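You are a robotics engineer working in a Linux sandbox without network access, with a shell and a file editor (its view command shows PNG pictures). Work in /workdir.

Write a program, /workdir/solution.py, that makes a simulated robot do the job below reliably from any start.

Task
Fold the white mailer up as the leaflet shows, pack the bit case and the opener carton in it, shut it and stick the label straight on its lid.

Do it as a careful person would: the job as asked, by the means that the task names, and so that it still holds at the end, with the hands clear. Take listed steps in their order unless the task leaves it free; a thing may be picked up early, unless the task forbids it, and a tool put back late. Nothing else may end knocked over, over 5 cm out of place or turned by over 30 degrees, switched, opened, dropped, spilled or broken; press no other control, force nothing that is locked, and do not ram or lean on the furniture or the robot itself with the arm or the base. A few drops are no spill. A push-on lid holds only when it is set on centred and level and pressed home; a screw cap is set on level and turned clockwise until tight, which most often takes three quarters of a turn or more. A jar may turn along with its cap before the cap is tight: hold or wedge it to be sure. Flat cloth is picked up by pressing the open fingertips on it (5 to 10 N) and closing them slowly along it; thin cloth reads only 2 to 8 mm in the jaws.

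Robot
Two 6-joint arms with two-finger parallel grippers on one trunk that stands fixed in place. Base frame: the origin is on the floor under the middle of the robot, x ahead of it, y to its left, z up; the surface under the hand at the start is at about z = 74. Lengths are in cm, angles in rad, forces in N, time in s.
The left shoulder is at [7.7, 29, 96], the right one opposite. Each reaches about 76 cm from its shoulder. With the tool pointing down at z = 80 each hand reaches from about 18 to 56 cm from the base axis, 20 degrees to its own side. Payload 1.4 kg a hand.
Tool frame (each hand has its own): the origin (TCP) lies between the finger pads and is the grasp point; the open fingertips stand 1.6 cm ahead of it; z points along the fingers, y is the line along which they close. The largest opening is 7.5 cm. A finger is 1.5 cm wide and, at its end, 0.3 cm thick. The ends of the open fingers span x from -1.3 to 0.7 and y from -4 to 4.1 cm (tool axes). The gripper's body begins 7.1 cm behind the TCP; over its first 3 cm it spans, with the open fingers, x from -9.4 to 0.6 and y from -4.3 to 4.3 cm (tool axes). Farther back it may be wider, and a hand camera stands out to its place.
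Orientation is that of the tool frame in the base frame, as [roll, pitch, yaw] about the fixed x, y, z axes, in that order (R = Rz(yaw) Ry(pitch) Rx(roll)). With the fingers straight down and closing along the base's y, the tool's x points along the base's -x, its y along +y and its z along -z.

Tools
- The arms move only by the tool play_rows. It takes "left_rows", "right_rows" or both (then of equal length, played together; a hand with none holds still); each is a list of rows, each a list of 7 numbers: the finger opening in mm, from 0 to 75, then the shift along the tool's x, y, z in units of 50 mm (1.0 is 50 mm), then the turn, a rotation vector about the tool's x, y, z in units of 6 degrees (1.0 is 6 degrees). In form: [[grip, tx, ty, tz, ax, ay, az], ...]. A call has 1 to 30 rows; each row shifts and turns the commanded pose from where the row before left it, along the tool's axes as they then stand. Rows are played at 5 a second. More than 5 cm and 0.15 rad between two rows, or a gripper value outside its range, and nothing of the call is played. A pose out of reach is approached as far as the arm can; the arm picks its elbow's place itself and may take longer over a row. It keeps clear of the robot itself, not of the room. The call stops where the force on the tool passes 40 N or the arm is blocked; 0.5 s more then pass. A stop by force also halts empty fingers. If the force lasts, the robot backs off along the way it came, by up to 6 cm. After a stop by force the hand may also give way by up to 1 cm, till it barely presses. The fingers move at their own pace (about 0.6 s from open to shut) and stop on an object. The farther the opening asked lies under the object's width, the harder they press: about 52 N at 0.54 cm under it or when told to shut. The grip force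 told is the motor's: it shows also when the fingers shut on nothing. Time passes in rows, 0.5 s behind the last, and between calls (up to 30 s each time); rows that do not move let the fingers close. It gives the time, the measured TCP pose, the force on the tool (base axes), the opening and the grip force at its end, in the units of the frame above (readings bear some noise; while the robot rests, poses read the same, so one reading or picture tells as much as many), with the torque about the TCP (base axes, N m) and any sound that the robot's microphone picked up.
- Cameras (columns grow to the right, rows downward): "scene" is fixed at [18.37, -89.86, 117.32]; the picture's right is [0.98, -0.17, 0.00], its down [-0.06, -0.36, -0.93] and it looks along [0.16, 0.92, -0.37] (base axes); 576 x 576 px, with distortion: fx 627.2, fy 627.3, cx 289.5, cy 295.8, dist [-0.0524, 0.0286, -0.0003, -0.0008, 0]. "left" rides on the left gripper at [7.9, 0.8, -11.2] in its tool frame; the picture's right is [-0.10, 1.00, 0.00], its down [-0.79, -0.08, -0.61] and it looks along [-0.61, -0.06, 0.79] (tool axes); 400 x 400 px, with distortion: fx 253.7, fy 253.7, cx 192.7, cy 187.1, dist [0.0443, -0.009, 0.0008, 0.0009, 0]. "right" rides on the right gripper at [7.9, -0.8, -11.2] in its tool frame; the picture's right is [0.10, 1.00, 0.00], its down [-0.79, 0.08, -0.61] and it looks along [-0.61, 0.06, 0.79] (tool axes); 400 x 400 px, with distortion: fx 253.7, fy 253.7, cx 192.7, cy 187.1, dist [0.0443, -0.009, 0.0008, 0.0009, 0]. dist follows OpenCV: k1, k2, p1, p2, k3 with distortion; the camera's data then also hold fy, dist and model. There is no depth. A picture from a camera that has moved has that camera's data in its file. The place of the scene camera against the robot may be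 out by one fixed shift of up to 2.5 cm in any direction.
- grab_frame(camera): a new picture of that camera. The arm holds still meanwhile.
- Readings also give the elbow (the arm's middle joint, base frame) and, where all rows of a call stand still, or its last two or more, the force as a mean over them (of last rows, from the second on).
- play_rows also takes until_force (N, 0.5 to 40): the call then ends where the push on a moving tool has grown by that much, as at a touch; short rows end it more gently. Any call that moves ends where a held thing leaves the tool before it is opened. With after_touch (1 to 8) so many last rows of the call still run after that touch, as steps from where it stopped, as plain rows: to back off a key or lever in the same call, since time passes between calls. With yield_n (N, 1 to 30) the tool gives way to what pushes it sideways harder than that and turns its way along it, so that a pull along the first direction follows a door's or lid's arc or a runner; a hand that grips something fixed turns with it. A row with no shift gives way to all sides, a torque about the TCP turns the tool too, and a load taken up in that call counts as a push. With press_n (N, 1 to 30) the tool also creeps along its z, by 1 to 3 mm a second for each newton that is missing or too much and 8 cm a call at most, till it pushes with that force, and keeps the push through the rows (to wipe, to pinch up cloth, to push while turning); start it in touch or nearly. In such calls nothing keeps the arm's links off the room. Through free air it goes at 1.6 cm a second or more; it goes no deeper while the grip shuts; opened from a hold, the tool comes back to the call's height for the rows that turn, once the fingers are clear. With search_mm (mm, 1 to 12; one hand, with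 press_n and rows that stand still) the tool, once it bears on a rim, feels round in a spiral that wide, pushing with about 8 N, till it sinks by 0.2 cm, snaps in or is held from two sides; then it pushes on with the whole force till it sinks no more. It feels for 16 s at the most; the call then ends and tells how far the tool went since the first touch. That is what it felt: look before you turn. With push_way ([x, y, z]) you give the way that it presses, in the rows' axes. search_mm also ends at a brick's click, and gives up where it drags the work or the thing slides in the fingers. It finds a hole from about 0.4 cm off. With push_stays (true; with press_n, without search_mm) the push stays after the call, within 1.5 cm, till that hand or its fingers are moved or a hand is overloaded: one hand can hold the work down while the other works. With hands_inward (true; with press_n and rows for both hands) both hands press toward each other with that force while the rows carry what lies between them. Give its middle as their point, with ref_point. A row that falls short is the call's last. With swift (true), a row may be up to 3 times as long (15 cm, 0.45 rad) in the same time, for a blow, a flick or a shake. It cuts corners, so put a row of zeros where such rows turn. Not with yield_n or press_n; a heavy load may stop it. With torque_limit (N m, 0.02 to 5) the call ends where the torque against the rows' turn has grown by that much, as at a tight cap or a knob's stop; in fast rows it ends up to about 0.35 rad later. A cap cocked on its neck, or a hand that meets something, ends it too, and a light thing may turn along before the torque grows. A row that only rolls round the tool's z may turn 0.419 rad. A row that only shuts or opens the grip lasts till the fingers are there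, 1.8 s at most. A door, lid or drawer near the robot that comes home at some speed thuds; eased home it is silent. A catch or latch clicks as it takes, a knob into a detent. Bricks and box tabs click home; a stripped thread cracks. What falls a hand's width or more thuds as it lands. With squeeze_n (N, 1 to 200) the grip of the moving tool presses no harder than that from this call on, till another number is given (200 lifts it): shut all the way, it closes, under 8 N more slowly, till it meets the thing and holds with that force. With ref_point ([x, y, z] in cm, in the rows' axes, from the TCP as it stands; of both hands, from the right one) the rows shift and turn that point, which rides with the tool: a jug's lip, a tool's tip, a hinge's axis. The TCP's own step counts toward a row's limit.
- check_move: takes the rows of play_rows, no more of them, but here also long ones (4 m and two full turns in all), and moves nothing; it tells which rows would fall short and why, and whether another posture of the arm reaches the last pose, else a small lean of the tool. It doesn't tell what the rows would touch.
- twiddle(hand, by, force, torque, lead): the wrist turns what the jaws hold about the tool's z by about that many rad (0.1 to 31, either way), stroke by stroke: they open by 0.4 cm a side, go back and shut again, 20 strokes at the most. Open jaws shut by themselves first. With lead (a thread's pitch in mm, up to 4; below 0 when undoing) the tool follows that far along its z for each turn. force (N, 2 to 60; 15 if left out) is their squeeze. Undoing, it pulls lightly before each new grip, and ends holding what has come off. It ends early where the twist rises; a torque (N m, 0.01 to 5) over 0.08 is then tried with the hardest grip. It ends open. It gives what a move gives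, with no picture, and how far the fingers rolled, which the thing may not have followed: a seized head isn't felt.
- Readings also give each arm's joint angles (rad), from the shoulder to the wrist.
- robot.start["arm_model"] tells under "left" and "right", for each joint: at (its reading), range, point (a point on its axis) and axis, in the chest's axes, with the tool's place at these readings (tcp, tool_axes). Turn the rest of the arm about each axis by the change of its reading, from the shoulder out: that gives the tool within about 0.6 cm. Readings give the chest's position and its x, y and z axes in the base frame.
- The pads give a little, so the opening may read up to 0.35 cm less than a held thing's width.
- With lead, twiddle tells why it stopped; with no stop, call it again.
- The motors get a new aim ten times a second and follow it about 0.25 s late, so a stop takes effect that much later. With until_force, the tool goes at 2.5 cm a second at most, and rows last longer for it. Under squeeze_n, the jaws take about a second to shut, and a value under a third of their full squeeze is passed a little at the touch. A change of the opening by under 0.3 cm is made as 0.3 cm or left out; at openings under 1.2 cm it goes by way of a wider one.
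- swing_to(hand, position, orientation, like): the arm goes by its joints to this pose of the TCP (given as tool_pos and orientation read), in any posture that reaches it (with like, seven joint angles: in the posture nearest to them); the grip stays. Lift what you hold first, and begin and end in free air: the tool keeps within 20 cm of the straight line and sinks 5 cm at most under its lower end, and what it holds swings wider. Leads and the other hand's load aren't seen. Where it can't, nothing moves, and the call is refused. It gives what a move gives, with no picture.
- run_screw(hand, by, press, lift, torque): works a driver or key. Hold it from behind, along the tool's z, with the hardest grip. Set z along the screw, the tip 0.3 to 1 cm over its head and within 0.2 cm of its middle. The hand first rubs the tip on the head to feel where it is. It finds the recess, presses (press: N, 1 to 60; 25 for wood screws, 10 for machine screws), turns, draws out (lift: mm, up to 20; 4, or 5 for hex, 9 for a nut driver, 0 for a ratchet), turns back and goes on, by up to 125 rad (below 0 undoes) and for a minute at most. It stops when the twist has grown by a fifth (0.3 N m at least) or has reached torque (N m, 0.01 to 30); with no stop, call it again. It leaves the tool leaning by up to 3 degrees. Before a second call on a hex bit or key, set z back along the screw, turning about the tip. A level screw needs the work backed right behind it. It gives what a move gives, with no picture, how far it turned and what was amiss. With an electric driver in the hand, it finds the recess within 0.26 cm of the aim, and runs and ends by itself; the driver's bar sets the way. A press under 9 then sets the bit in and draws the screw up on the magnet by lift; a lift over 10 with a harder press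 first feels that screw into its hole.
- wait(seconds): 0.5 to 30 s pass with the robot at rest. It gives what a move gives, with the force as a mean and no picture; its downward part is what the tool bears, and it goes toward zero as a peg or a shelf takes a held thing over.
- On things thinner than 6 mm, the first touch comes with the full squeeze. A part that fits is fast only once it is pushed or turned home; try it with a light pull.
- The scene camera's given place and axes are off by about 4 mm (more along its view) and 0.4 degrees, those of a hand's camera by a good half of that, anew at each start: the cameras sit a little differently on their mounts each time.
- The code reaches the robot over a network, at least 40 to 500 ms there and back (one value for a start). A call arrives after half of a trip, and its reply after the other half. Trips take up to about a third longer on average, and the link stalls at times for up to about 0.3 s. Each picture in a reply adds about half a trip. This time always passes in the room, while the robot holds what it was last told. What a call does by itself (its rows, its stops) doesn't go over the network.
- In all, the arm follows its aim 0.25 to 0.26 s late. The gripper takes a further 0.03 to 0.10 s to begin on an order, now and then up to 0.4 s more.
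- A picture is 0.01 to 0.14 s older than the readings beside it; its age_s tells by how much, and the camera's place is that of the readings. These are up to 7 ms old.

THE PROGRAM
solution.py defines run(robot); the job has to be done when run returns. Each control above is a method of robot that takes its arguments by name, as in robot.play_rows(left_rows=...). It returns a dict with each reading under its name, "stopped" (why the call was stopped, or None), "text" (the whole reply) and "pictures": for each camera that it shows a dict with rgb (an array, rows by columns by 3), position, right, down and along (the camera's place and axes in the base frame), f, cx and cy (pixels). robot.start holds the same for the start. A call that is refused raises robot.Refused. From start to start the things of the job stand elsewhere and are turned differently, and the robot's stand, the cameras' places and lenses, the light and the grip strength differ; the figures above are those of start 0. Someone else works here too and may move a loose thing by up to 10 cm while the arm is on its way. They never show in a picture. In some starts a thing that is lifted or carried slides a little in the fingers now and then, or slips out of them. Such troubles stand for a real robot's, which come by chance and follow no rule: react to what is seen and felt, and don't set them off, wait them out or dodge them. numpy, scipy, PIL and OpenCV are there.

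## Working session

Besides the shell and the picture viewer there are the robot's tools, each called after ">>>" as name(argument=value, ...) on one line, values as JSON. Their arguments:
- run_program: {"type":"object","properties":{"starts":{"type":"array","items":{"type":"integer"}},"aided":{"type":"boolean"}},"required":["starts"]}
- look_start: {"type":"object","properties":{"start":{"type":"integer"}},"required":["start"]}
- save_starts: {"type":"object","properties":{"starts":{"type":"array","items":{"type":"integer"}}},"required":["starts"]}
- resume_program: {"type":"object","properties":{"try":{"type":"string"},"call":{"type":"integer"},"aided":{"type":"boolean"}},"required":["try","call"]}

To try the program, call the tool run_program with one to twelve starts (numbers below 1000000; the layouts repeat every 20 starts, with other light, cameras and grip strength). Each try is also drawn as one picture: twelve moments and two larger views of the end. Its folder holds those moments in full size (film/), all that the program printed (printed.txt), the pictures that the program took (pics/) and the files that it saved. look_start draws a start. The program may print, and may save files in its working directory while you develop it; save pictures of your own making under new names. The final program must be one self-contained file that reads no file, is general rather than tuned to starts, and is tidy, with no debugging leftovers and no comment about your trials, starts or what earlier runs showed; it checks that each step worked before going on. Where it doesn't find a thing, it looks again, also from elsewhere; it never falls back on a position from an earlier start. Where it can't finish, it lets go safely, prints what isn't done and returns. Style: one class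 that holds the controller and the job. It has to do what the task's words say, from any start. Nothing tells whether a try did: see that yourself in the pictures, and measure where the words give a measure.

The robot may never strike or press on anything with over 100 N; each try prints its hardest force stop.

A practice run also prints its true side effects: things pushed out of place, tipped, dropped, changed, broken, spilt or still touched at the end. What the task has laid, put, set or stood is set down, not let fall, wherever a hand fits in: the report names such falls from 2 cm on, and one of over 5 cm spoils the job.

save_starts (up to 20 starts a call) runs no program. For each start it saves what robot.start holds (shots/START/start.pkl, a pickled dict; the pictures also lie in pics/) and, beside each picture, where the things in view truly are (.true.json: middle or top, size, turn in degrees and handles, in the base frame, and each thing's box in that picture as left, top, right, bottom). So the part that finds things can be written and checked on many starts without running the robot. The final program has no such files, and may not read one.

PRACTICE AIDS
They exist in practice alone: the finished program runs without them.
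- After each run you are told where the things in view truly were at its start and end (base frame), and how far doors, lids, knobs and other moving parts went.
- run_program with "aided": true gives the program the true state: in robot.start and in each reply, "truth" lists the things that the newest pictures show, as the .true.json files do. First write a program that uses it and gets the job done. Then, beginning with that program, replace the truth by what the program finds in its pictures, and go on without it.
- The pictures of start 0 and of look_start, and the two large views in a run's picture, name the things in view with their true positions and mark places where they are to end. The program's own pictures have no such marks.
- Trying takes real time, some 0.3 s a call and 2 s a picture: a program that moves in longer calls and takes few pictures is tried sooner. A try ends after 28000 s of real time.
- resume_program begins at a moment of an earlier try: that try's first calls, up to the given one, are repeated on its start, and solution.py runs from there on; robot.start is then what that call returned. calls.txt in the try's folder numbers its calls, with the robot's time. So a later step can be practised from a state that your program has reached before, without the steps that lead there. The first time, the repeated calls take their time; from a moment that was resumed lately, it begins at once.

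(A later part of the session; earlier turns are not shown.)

View /workdir/tmp/a.png

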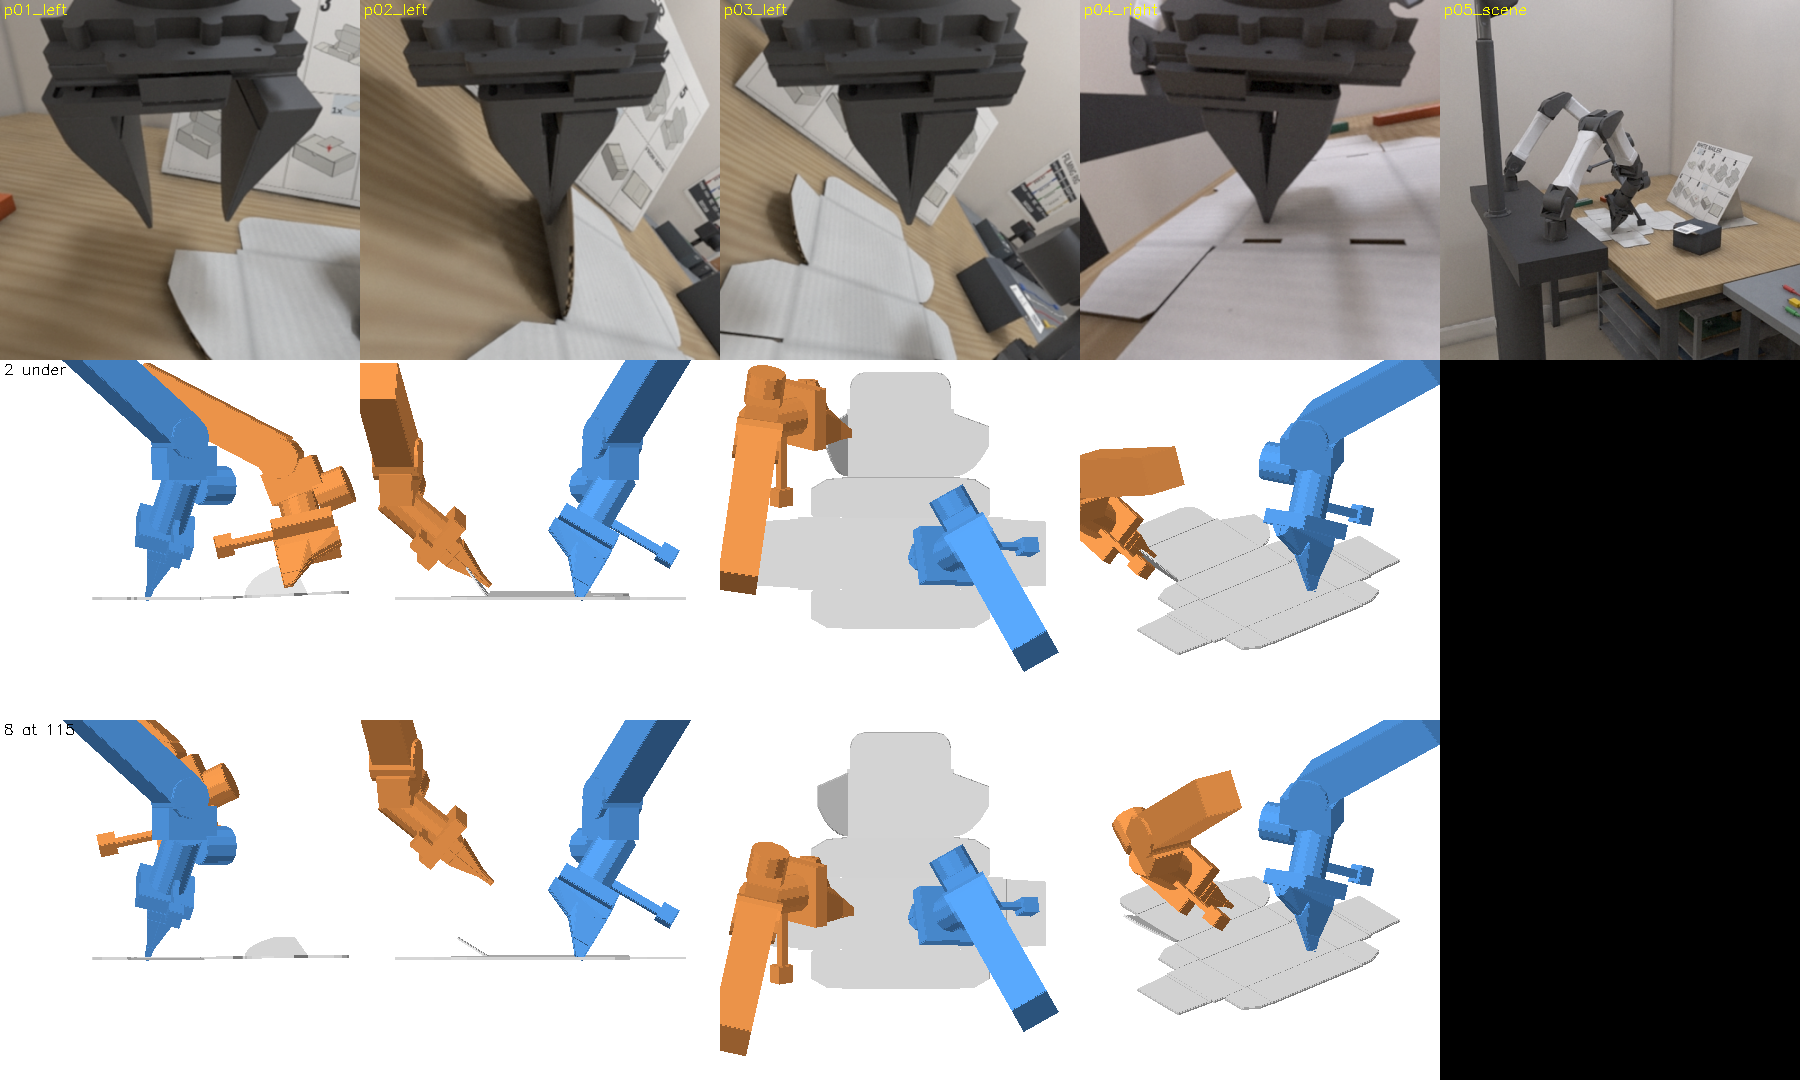

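```bash
cd /workdir; ls; ls runs; wc -l dev/*.py; cat solution.py; cat dev/kin.py dev/base.py
```

```text
dev
last.sh
pics
runs
sheet.sh
shots
solution.py
start0
tmp
002_start0
003_start0
004_start0
004_start11
004_start3
005_start0
006_start0
007_start0
008_start11
009_start11
010_start11
011_start11
012_start11
013_start0
014_start11
015_start11
016_start11
017_start11
018_start11
   68 dev/base.py
   72 dev/bm.py
   15 dev/cal1.py
   22 dev/cal2.py
   38 dev/cal3.py
   28 dev/cal4.py
   26 dev/cal5.py
   17 dev/cal6.py
   13 dev/edge.py
   49 dev/ex2.py
   64 dev/exp.py
   70 dev/flat.py
   28 dev/geo.py
   43 dev/hm.py
   67 dev/kin.py
   27 dev/lay.py
   19 dev/show.py
   10 dev/snaps.py
   40 dev/tmpl.py
   21 dev/vis.py
  737 total
import sys; sys.path.insert(0,'/workdir/dev')
from ex2 import *
def run(robot):
    b=Ex(robot,11); L,R=H
    if b.todo('wing'):
        b.mv(L,[14,18,10],ori(12,25,-7),g=45,free=True)
        b.hold(R,15.5,2,ori(20,26,34),d=1.4,via=[([14,0,8],ori(20,26,34))])
        b.lift(L,(17.5,13.5),(0,1),ori(14,25,-8),5.35,1.6,50,g=45)
        b.pic(L)
    if b.todo('lid'):
        o=ori(0,12,-50)
        b.mv(L,([18.5,18,6],None),([18.5,15.5,3],o),([18.5,15,1.2],o),g=0,free=True)
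        b.d(R,[-2,0,4]); b.hold(R,-3,-6,ori(90,30,15),d=1.3,via=[([-3,-6,6],ori(90,30,15))])
        b.mv(L,([18.5,15,0.7],o),([18.5,12.5,0.7],o),([18.5,10,1.5],o),([18.3,7.5,2.5],o),step=1); b.snap('under'); b.pic(L)
        def at(a,r=13):
            a=np.radians(a); return np.array([5.4+r*np.cos(a)+0.6,7.5,r*np.sin(a)])
        a0=15
        for a in (30,50,70,90,105,115):
            b.mv(L,*[(at(x),o) for x in np.linspace(a0,a,4)],step=2); b.snap(f'at {a}')
            b.mv(L,*[(at(x),None) for x in np.linspace(a,max(10,a-42),4)],step=2); b.angles('   rel'); a0=max(10,a-42)
        b.pic(L); b.pic(R)
    b.todo('end')
    b.pic('scene')
import numpy as np
from scipy.spatial.transform import Rotation as Rot
def rv(v): return Rot.from_rotvec(v).as_matrix()
def logR(R): return Rot.from_matrix(R).as_rotvec()
def Rx(d): return rv([np.radians(d),0,0])
def Ry(d): return rv([0,np.radians(d),0])
def Rz(d): return rv([0,0,np.radians(d)])
DOWN=np.diag([-1.,1,-1])
IDX=[0,1,3,4,5,6]
def axrot(a,t):
    K=np.array([[0,-a[2],a[1]],[a[2],0,-a[0]],[-a[1],a[0],0]])
    return np.eye(3)+np.sin(t)*K+(1-np.cos(t))*K@K
class Arm:
    def __init__(s,m,chest=(0,0,96.)):
        s.at=np.array(m['at'])[IDX]; s.rng=np.array(m['range'])[IDX]
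        s.pt=np.array(m['point'])[IDX]+chest; s.ax=np.array(m['axis'])[IDX]
        s.ax/=np.linalg.norm(s.ax,axis=1)[:,None]
        s.tcp=np.array(m['tcp'])+chest
        u,_,v=np.linalg.svd(np.array(m['tool_axes']).T); s.R=u@v
    def fk(s,q,full=False):
        R=np.eye(3); t=np.zeros(3); P=[];A=[]
        for i in range(6):
            P.append(R@s.pt[i]+t); A.append(R@s.ax[i])
            Q=axrot(s.ax[i],q[i]-s.at[i])
            t=t+R@(s.pt[i]-Q@s.pt[i]); R=R@Q
        p=R@s.tcp+t
        if full: return p,R@s.R,np.array(P),np.array(A)
        return p,R@s.R
    def jac(s,q):
        p,R,P,A=s.fk(q,True)
        return p,R,np.vstack([np.cross(A,p-P).T,A.T])
    def ik(s,p,R,q0=None,it=60):
        q=np.array(s.at if q0 is None else q0,float)
        W=np.array([1,1,1,20,20,20.])
        for i in range(it):
            pp,RR,J=s.jac(q)
            e=np.r_[p-pp,logR(R@RR.T)]*W
            if np.linalg.norm(e)<1e-3: break
            J=J*W[:,None]
            d=np.linalg.solve(J.T@J+0.5*np.eye(6),J.T@e)
            d*=min(1,0.4/np.abs(d).max())
            q=q+d
        return q,np.linalg.norm(e),np.minimum(q-s.rng[:,0],s.rng[:,1]-q)
SG={'left':1,'right':-1}
LIM=np.array([[-2.583,3.019],[-1.536,2.059],[0.035,3.054],[-1.536,1.536],[0.035,3.107],[-2.059,2.059]])
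EX,EY,EZ=np.eye(3)
def afk(h,q,full=False):
    s=SG[h]; B=np.array([6,30.*s,96]); R1=axrot(EZ,-s*q[0]); S=B+R1@[2.,0,0]
    R2=R1@axrot(EY,q[1]); E=S+R2@[0,0,26.4]
    R3=R2@axrot(EY,q[2]-np.pi/2); F=E+R3@[24.5,0,6.]
    R4=R3@axrot(EY,q[3]-np.pi/2); W=F+R4@[0,0,-7.4]
    R5=R4@axrot(EX,s*(q[4]-np.pi/2)); R=R5@axrot(EZ,s*q[5])@DOWN
    p=W+R@[4.405,0,16.63]
    if full: return p,R,np.array([B,S,E,F,W,W]),np.array([-s*EZ,R1[:,1],R1[:,1],R1[:,1],s*R4[:,0],s*R5[:,2]])
    return p,R
def aik(h,p,R):
    s=SG[h]; W=p-R@[4.405,0,16.63]-[6,30.*s,96]; th=np.arctan2(W[1],W[0])
    M=axrot(EZ,-th)@R@DOWN
    psi=np.arctan2(M[0,2],M[2,2]); a5=np.arcsin(np.clip(-M[1,2],-1,1)); a6=np.arctan2(M[1,0],M[1,1])
    r=np.hypot(W[0],W[1])-2+7.4*np.sin(psi); z=W[2]+7.4*np.cos(psi)
    L2=np.hypot(24.5,6); d=np.hypot(r,z); c=(d*d-26.4**2-L2*L2)/(2*26.4*L2)
    b=np.arccos(np.clip(c,-1,1))
    q2=np.arctan2(r,z)-np.arctan2(L2*np.sin(b),26.4+L2*np.cos(b))
    q3=b-np.arctan2(24.5,6)+np.pi/2
    q=np.array([-s*th,q2,q3,psi-q2-q3+np.pi,s*a5+np.pi/2,s*a6])
    m=min(np.minimum(q-LIM[:,0],LIM[:,1]-q).min(),b-0.25 if c<1 else -0.25-(c-1))
    return q,m
import numpy as np, time, pickle, json, cv2
from kin import *
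np.set_printoptions(suppress=True,precision=2,linewidth=200)
H=('left','right')
def pose(r,h):
    return np.array(r[h+'_tool_pos'],float), Rot.from_euler('xyz',r[h+'_orientation']).as_matrix()
def ori(yaw=0,pitch=0,roll=0):
    """fingers down; yaw about vertical, pitch>0 fingers point towards local +x, roll>0 towards local +y"""
    return Rz(yaw)@Ry(-pitch)@Rx(roll)@DOWN
class Base:
    def __init__(s,robot):
        s.robot=robot; s.r=robot.start
        s.cmd={h:pose(s.r,h) for h in H}
        s.grip={h:75. for h in H}
        st=pickle.load(open('/workdir/shots/0/start.pkl','rb'))
        s.arm={h:Arm(st['arm_model'][h]) for h in H}
        s.truth={}; s.upd(s.r); s.n=0; s.log=[]
    def upd(s,r):
        for t in r.get('truth') or []: s.truth[t['name'].replace('white mailer ','')]=t
    def q(s,h): return np.array(s.r[h+'_joint angles'])[IDX]
    def seg(s,a,b,n):
        w=logR(a[1].T@b[1])
        return [(a[0]+(b[0]-a[0])*i/n,a[1]@rv(w*i/n)) for i in range(1,n+1)]
    def path(s,h,ways,step=2.5,turn=0.12):
        out=[];a=s.cmd[h]
        for b in ways:
            b=(np.array(b[0],float),a[1] if b[1] is None else b[1])
            n=int(max(1,np.ceil(np.linalg.norm(b[0]-a[0])/step-1e-6),np.ceil(np.linalg.norm(logR(a[1].T@b[1]))/turn-1e-6)))
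            out+=s.seg(a,b,n); a=b
        return out
    def play(s,paths,grips={},quiet=False,**kw):
        n=max(len(p) for p in paths.values())
        paths={h:list(p)+[p[-1]]*(n-len(p)) for h,p in paths.items()}
        for h,g in grips.items():
            if g is not None: s.grip[h]=g
        for k in range(0,n,30):
            args={}
            for h,p in paths.items():
                a=s.cmd[h];rows=[]
                for b in p[k:k+30]:
                    rows.append([float(s.grip[h]),*map(float,a[1].T@(b[0]-a[0])/5),*map(float,np.degrees(logR(a[1].T@b[1]))/6)]); a=b
                args[h+'_rows']=rows; s.cmd[h]=a
            s.r=s.robot.play_rows(**args,**kw); s.upd(s.r)
            odd=[l for l in s.r['text'].split('\n') if not l.startswith(('left_','right_','chest','clock')) and 'joints allow' not in l]
            odd=[l[:110] for l in odd if not l.startswith('stops so far') and 'changed by as much' not in l]
            s.log.append((dict(s.cmd),{k:v for k,v in s.r.items() if k not in('pictures','text')})); pickle.dump(s.log,open('calls.pkl','wb'))
            for h in paths:
                p,R=pose(s.r,h)
                if not quiet or odd: print(f"[{s.r['clock']:.1f}] {h} cmd",s.cmd[h][0],'err',p-s.cmd[h][0],'rot',np.degrees(logR(R@s.cmd[h][1].T)).round(1),'F',s.r[h+'_contact_force'],'open',s.r[h+'_opening'],odd or '')
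            if s.r['stopped'] or any('out of reach' in l for l in odd):
                for h in paths: s.cmd[h]=pose(s.r,h)
                return False
        return True
    def go(s,h,p,R=None,g=None,step=2.5,**kw):
        return s.play({h:s.path(h,[(p,R)],step)},{h:g},**kw)
    def rel(s,h,d,**kw): return s.go(h,s.cmd[h][0]+np.array(d,float),**kw)
    def pic(s,c,name=None):
        g=s.robot.grab_frame(camera=c); s.upd(g); P=g['pictures'][c]
        s.n+=1
        pickle.dump(dict(pic=P,cam=c,r={k:v for k,v in s.r.items() if k!='pictures'},truth=s.truth,cmd=s.cmd),open(f'p{s.n:02d}_{name or c}.pkl','wb'))
        return P
    def frame(s):
        m=s.truth['white mailer']; c=np.array(m['centre']); c[2]=74.
        a=m['yaw']+90
        a=(a+90)%180-90
        return c,a
    def angles(s):
        print('   angles',{n:t['now'] for n,t in s.truth.items() if 'now' in t and abs(t['now'])>0.4},s.truth['white mailer']['centre'],s.truth['white mailer']['yaw'],s.truth['white mailer']['tilt'])
```

```bash
cd /workdir; cat dev/exp.py dev/ex2.py dev/hm.py dev/bm.py; cat sheet.sh last.sh
```

```text
from base import *
import builtins,base
_log=open('log.txt','w')
def log(*a): builtins.print(*a,file=_log,flush=True)
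base.print=log
def grav(h,q):
    p,R,P,A=afk(h,q,True)
    ms=[(1.4,(P[1]+P[2])/2,1),(1.0,(P[2]+P[3])/2,2),(0.45,(P[3]+P[4])/2,3),(0.4,P[4]+R@[0,0,2],4),(0.6,P[4]+R@[0.5,0,9],5)]
    return np.array([sum(np.cross(c-P[j],[0,0,-9.81*m])@A[j] for m,c,k in ms if k>=j)/100 for j in range(6)])
FR={0:([29.2,-3.4,74],8.6),3:([36.9,-8.0,74],-7.7),11:([37.8,2.7,74],2.8)}
class Exp(Base):
    """poses are fingertip poses in the box frame"""
    def __init__(s,robot,start=0):
        super().__init__(robot); M=pickle.load(open('/workdir/tmp/models.pkl','rb')); s.x={h:M[start,h] for h in H}
        s.c=np.array(FR[start][0],float); s.a=FR[start][1]
        s.tip={h:s.where(h) for h in H}
    def true(s,h,p,R):
        x=s.x[h]; q=aik(h,p,R)[0]; p,R=afk(h,q+x[:6]+x[12:18]*grav(h,q)); c=np.array([35,0,74.]); Q=rv(x[21:24])
        return Q@(p-c)+c+x[18:21],Q@R
    def read(s,h,p,R):
        a,A=p.copy(),R.copy()
        for i in range(4):
            b,B=s.true(h,a,A); a=a+p-b; A=R@B.T@A
        return a,A
    def where(s,h):
        p,R=s.true(h,*pose(s.r,h)); Q=Rz(-s.a)
        return Q@(p+R@[0,0,1.6]-s.c),Q@R
    def tocmd(s,h,p,R):
        R=Rz(s.a)@R; return s.read(h,s.c+Rz(s.a)@p-R@[0,0,1.6],R)
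    def mk(s,h,ways,step):
        out=[];a=s.tip[h]
        for b in ways:
            b=(np.array(b[0],float),a[1] if b[1] is None else b[1])
            n=int(max(1,np.ceil(np.linalg.norm(b[0]-a[0])/step-1e-6),np.ceil(np.linalg.norm(logR(a[1].T@b[1]))/0.11-1e-6)))
            out+=s.seg(a,b,n); a=b
        s.tip[h]=a; out=[s.tocmd(h,*w) for w in out]
        m=min(aik(h,*w)[1] for w in out)
        if m<0.02: log('!!! reach',h,m,np.degrees(aik(h,*min(out,key=lambda w:aik(h,*w)[1]))[0]))
        return out
    def mv(s,h,*ways,g=None,step=2.5,free=False,**kw):
        if not isinstance(ways[0],tuple): ways=[(ways[0],ways[1] if len(ways)>1 else None)]
        ok=s.play({h:s.mk(h,ways,step)},{h:g},quiet=True,**kw)
        if not ok: s.tip[h]=s.where(h)
        p,R=s.where(h); log(f"[{s.r['clock']:.1f}]",h,'tip',p,'err',p-s.tip[h][0],'F',Rz(-s.a)@s.r[h+'_contact_force'],s.r[h+'_opening'])
        if free:
            p,R=pose(s.r,h); s.cmd[h]=(s.cmd[h][0]+0.6*(p-s.cmd[h][0]),rv(0.6*logR(R@s.cmd[h][1].T))@s.cmd[h][1])
        return ok
    def d(s,h,d,**kw): return s.mv(h,s.tip[h][0]+np.array(d,float),**kw)
    def angles(s,tag=''):
        m=s.truth['white mailer']
        log('   ',tag,{n.replace('left ','L').replace('right ','R').replace(' wall',''):t['now'] for n,t in s.truth.items() if 'now' in t and abs(t['now'])>0.4},'box',Rz(-s.a)@(m['centre']-s.c),round(m['yaw']+90-s.a),m['tilt'])

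    def fin(s,p,R,side,g):
        """tip-centre position that puts the inner edge of the finger on tool side +-y at p"""
        return np.array(p,float)-R@[0,side*g/20,0]
    def hold(s,h,x,y,o,d=0.8,g=0):
        s.mv(h,[x,y,6],o,g=g,free=True)
        s.mv(h,[x,y,1.4],free=True)
        z0=max(abs(o[2,0])*0.6+abs(o[2,1])*(0.2+g/20),0)
        s.mv(h,[x,y,0.26+z0-d],step=0.4)
    def reframe(s):
        m=s.truth['white mailer']; s.c=np.array([*m['centre'][:2],74.])
        if abs(m['yaw']+90-s.a)>0.7: s.a=m['yaw']+90
        s.tip={h:s.where(h) for h in H}
from exp import *
from bm import *
import os
class Count:
    def __init__(s,r): s._r=r; s.n=0; s.start=r.start; s.Refused=r.Refused
    def __getattr__(s,k):
        f=getattr(s._r,k)
        def g(**kw): s.n+=1; return f(**kw)
        return g
class Ex(Exp):
    def __init__(s,robot,start,frm=None):
        super().__init__(Count(robot),start); s.A={}; s.frm=frm; s.shots=[]
        if frm:
            d=pickle.load(open(f'/workdir/tmp/st_{frm}.pkl','rb')); s.robot.n=d.pop('calls'); s.__dict__.update(d)
    def todo(s,name):
        if s.frm==name: s.frm=None; return True
        if s.frm: return False
        pickle.dump(dict(cmd=s.cmd,grip=s.grip,truth=s.truth,tip=s.tip,c=s.c,a=s.a,calls=s.robot.n),open(f'/workdir/tmp/st_{name}.pkl','wb'))
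        log('==',name,os.path.basename(os.getcwd()),'call',s.robot.n); return True
    def ang(s):
        return {k:s.truth[v]['now'] for k,v in NAME.items() if v in s.truth}
    def angles(s,tag=''):
        m=s.truth['white mailer']
        log('   ',tag,' '.join(f'{k}={v:.0f}' for k,v in s.ang().items() if abs(v)>1.4),'| box',Rz(-s.a)@(m['centre']-s.c),round(m['yaw']+90-s.a),m['tilt'])
    def parts(s,h,tip=None):
        p,R=tip or s.where(h); R=Rz(s.a)@R; p=s.c+Rz(s.a)@p-R@[0,0,1.6]
        return [(a-s.c)@Rz(s.a) for a in hand(h,p,R,s.r[h+'_opening'])]
    def snap(s,tag):
        s.angles(tag); s.shots.append((tag,s.ang(),{h:s.parts(h) for h in H})); pickle.dump(s.shots,open('snaps.pkl','wb'))
    def two(s,W,G={},step=2.5,**kw):
        ok=s.play({h:s.mk(h,w,step) for h,w in W.items()},G,quiet=True,**kw)
        for h in W:
            if not ok: s.tip[h]=s.where(h)
            p,R=s.where(h); log(f"[{s.r['clock']:.1f}]",h,'tip',p,'err',p-s.tip[h][0],'F',Rz(-s.a)@s.r[h+'_contact_force'],s.r[h+'_opening'])
    def low(s,o,g=0): return abs(o[2,0])*0.6+abs(o[2,1])*(0.3+g/20)
    def hold(s,h,x,y,o,d=1.0,g=0,via=()):
        s.mv(h,*via,([x,y,2.0],o),g=g,free=True)
        s.mv(h,[x,y,0.26+s.low(o,g)-d],step=0.6)
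    def lift(s,h,edge,u,o,L_,pre,top,g=60):
        edge=np.array([*edge,0.]);u=np.array([*u,0.]); side=np.sign(o[:,1]@u)
        F=lambda p: s.fin(p,o,side,g)-o@[0.6*np.sign(-o[2,0])*min(1,abs(o[2,0])*10),0,0]
        s.mv(h,(F(edge+0.6*u+[0,0,4]),o),(F(edge+0.6*u+[0,0,1.2]),o),g=g,free=True)
        z0=F(edge)[2]
        s.mv(h,F(edge+0.6*u+[0,0,-0.7]),step=0.5)
        z=s.where(h)[0][2]-z0+0.12; log('z',round(z,2))
        s.mv(h,(F(edge+0.6*u+[0,0,z]),None),(F(edge-pre*u+[0,0,z]),None),step=0.5); s.snap('pushed')
        W=[(F(edge-L_*u+(L_-pre)*(u*np.cos(a))+EZ*np.sin(a)*(L_-pre*0.2)+[0,0,z]),None) for a in np.radians([1.5,3,4.5,6,8,*np.linspace(8,top,7)[1:]])]
        s.mv(h,*W,step=1.2); s.snap('lifted')
        s.d(h,(pre+2.5)*u+[0,0,1.5]); s.angles('released')
import numpy as np,cv2
from vis import *
from scipy.spatial import ConvexHull
def boxp(x,y,z): return np.array([[a,b,c] for a in x for b in y for c in z],float)
def cyl(c,r,ax,l0,l1,n=12):
    a=np.eye(3)[ax];u=np.eye(3)[(ax+1)%3];v=np.eye(3)[(ax+2)%3]
    return np.array([np.array(c)+a*l+r*(u*np.cos(t)+v*np.sin(t)) for l in (l0,l1) for t in np.arange(n)*2*np.pi/n])
def hand(h,p,R,g=7.5):
    """convex parts in the base frame; p is the TCP"""
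    s=SG[h]; parts=[]
    for k in (1,-1):
        y=g/2
        parts.append([(x,k*(y+t),z) for x,z,T in [(0.6,1.6,.3),(-0.6,1.6,.3),(0.6,-0.7,.5),(-2.4,-0.7,.5)] for t in (0,T)])
        parts.append([(x,k*(y+t),z) for x,z,T in [(0.6,-0.7,.5),(-2.4,-0.7,.5),(0.6,-5.5,2),(-4.6,-3.3,.6),(-4.6,-5.5,2)] for t in (0,T)])
        parts.append([(x,k*(y+t),z) for x,z,T in [(-4.6,-3.3,.6),(-9.4,-5.5,.6),(0.6,-5.5,2),(0.6,-7.1,2),(-9.4,-7.1,2)] for t in (0,T)])
    parts.append(boxp((-9.0,0.4),(-4.3,4.3),(-7.1,-9.3)))
    parts.append(cyl((-4.4,0,0),2.9,2,-9.3,-18.6))
    parts.append(boxp((-1.5,7.0),(s*0.8-.4,s*0.8+.4),(-11.0,-12.2)))
    parts.append(boxp((6.9,9.5),(s*0.8-1.1,s*0.8+1.1),(-10.4,-13.0)))
    out=[np.array(a,float)@R.T+p for a in parts]
    q,_=aik(h,p,R); _,_,P,A=afk(h,q,True)
    R4=np.c_[A[4]*s,A[3],np.cross(A[4]*s,A[3])]; W=P[4]
    out.append(cyl((0,0,0),2.9,0,3.3,8.3)@R4.T+W)
    out.append(boxp((-3.5,5),(-2.5,2.5),(1,6))@R4.T+W)
    out.append(cyl((0,0,7.4),3.2,1,-3.5,3.5)@R4.T+W)
    d=P[3]-P[2]; d/=np.linalg.norm(d); F=np.c_[d,A[3],np.cross(d,A[3])]
    out.append(boxp((0,25),(-3,3),(-2.5,3.5))@F.T+P[2])
    return out
def wire(im,P,parts,col,k=1):
    for a in parts:
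        uv=proj(P,a)*k+(k-1)/2
        cv2.polylines(im,[cv2.convexHull(uv.astype(np.int32))],True,col,1)
if __name__=='__main__':
    import pickle
    from base import pose
    ims=[]
    for s in (0,2,13):
        st=pickle.load(open(f'/workdir/shots/{s}/start.pkl','rb')); P=st['pictures']['scene']; k=3
        im=cv2.resize((255*(P['rgb'][:,:,::-1]/255.)**0.6).astype(np.uint8),None,fx=k,fy=k,interpolation=cv2.INTER_CUBIC)
        p,R=pose(st,'right'); wire(im,P,hand('right',p,R),(0,255,0),k)
        c=(proj(P,p+[0,0,12])*k).astype(int); im=cv2.copyMakeBorder(im,500,500,500,500,0)
        ims.append(im[c[1]+50:c[1]+950,c[0]+180:c[0]+820])
    cv2.imwrite('/workdir/tmp/a.png',np.hstack(ims))
from hm import *
def sym(p): return p+[(x,-y) for x,y in p[::-1]]
PAN={'base':(None,None,None,sym([(-5.4,9.33),(5.4,9.33)])),
 'front':('base',(-5.4,0),(0,1),sym([(-11.6,9.0),(-5.4,9.0)])),
 'back':('base',(5.4,0),(0,-1),sym([(5.4,9.0),(11.72,9.0)])),
 'lid':('back',(11.72,0),(0,-1),sym([(11.72,8.15),(22.15,8.15)])),
 'tuck':('lid',(22.15,0),(0,-1),sym([(22.15,7.75),(25.6,7.75),(26.7,7.45),(27.55,6.6),(27.85,5.5)]))}
for n,s in (('L',1),('R',-1)):
    m=lambda p:[(x,s*y) for x,y in p]
    PAN[n+'fear']=('front',(0,s*9.0),(s,0),m([(-11.45,9),(-11.35,11.3),(-9.95,13.75),(-6.1,13.75),(-5.75,13.4),(-5.75,9)]))
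    PAN[n+'bear']=('back',(0,s*9.0),(s,0),m([(11.55,9),(11.4,11.4),(9.95,13.75),(6.1,13.75),(5.75,13.4),(5.75,9)]))
    PAN[n+'wing']=('lid',(0,s*8.15),(s,0),m([(12.05,8.15),(12.05,9.0),(12.35,9.9),(13.1,11.0),(14.4,12.2),(16.5,13.5),(19.6,13.5),(21.55,8.15)]))
    PAN[n+'outer']=('base',(0,s*9.33),(s,0),m([(-5.55,9.33),(-5.55,15.65),(5.55,15.65),(5.55,9.33)]))
    PAN[n+'top']=(n+'outer',(0,s*15.65),(s,0),m([(-5.2,15.65),(-5.2,16.32),(5.2,16.32),(5.2,15.65)]))
    PAN[n+'inner']=(n+'top',(0,s*16.32),(s,0),m([(-5.2,16.32),(-4.85,22.25),(4.85,22.25),(5.2,16.32)]))
NAME={'front':'front wall','back':'back wall','lid':'lid','tuck':'tuck flap'}
for n,w in (('L','left '),('R','right ')):
    NAME.update({n+'fear':w+'front ear',n+'bear':w+'back ear',n+'wing':w+'lid wing',n+'outer':w+'outer wall',n+'top':w+'wall top',n+'inner':w+'inner wall'})
def frames(A):
    F={}
    for n,(par,o,ax,_) in PAN.items():
        if par is None: F[n]=(np.eye(3),np.zeros(3)); continue
        Q=axrot(np.array([*ax,0.]),np.radians(A.get(n,0))); o=np.array([*o,0.13]); R,t=F[par]
        F[n]=(R@Q,R@(o-Q@o)+t)
    return F
def pt(A,n,p):
    R,t=frames(A)[n]; return R@np.array(p,float)+t
def panels(A):
    F=frames(A)
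    return {n:np.array([(x,y,z) for x,y in PAN[n][3] for z in (0,0.26)])@F[n][0].T+F[n][1] for n in PAN}
def _dense(poly):
    P=np.array(poly,float);out=[]
    for a,b in zip(P,np.roll(P,-1,0)):
        k=int(np.linalg.norm(b-a)/0.3)+1; out+=[a+(b-a)*i/k for i in range(k)]
    g=np.mgrid[-12:28:0.4,-23:23:0.4].reshape(2,-1).T
    out+=[q for q in g if cv2.pointPolygonTest(P.astype(np.float32),(float(q[0]),float(q[1])),False)>0]
    return np.c_[out,np.full(len(out),0.13)]
DENSE={n:_dense(PAN[n][3]) for n in PAN}
PN=['tip','mid','fin','tip','mid','fin','body','j6','stalk','cam','j5','brk','j4','fore']
def clear(parts,A,lim=0.6):
    F=frames(A); out={}
    E=[ConvexHull(a).equations for a in parts]
    for n in PAN:
        P=DENSE[n]@F[n][0].T+F[n][1]
        d=[((P@e[:,:3].T+e[:,3]).max(1)).min()-0.13 for e in E]; i=int(np.argmin(d))
        if d[i]<lim: out[n]=(PN[i],round(d[i],1))
    return out
def hh(p1,p2):
    best=(9,)
    for A,B,sw in ((p1,p2,0),(p2,p1,1)):
        for i,a in enumerate(A):
            e=ConvexHull(a).equations
            for j,b in enumerate(B):
                P=np.concatenate([b*(1-t)+np.roll(b,k,0)*t for t in (0,.33,.66) for k in (1,2,4,len(b)//2)])
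                d=(P@e[:,:3].T+e[:,3]).max(1).min()
                if d<best[0]: best=(round(d,1),)+((PN[j],PN[i]) if sw else (PN[i],PN[j]))
    return best
def render(objs,views=((-90,0),(180,0),(180,90),(140,30)),k=8,size=440,centre=(2,0,9)):
    """objs: (points,colour); view: azimuth of the eye, elevation"""
    ims=[]
    for az,el in views:
        e=Rz(az)@Ry(-el)@EX; r=Rz(az)@EY; u=np.cross(e,r)
        im=np.full((size,size,3),255,np.uint8); zb=np.full((size,size),-1e9)
        for P,col in objs:
            Q=np.c_[size/2+(P-centre)@r*k,size/2-(P-centre)@u*k,(P-centre)@e*k]; Hh=ConvexHull(Q)
            for tri,eq in zip(Hh.simplices,Hh.equations):
                if eq[2]<1e-3: continue
                m=np.zeros((size,size),np.uint8); cv2.fillConvexPoly(m,np.round(Q[tri,:2]*8).astype(np.int32),1,shift=3)
                y,x=np.nonzero(m); z=np.clip(-(eq[0]*x+eq[1]*y+eq[3])/eq[2],Q[tri,2].min(),Q[tri,2].max()); w=z>zb[y,x]
                zb[y[w],x[w]]=z[w]; im[y[w],x[w]]=np.array(col)*(0.45+0.55*abs(eq[:3]@[-.35,-.45,.82]))
        ims.append(im)
    return np.hstack(ims)
#!/bin/bash
# sheet.sh [snap indices]
cd /workdir; d=$(./last.sh); python3 dev/show.py 5 360 1.3 $d/p*.pkl
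if [ $# -gt 0 ]; then python3 dev/snaps.py $d "$@" | sed 's/np.float64//g'; python3 -c "
import cv2,numpy as np
a=cv2.imread('tmp/a.png');b=cv2.imread('tmp/b.png');w=max(a.shape[1],b.shape[1])
cv2.imwrite('tmp/a.png',np.vstack([cv2.copyMakeBorder(i,0,0,0,w-i.shape[1],0) for i in (a,b)]))"; fi
#!/bin/bash
ls -d /workdir/runs/* | sort | tail -1
```

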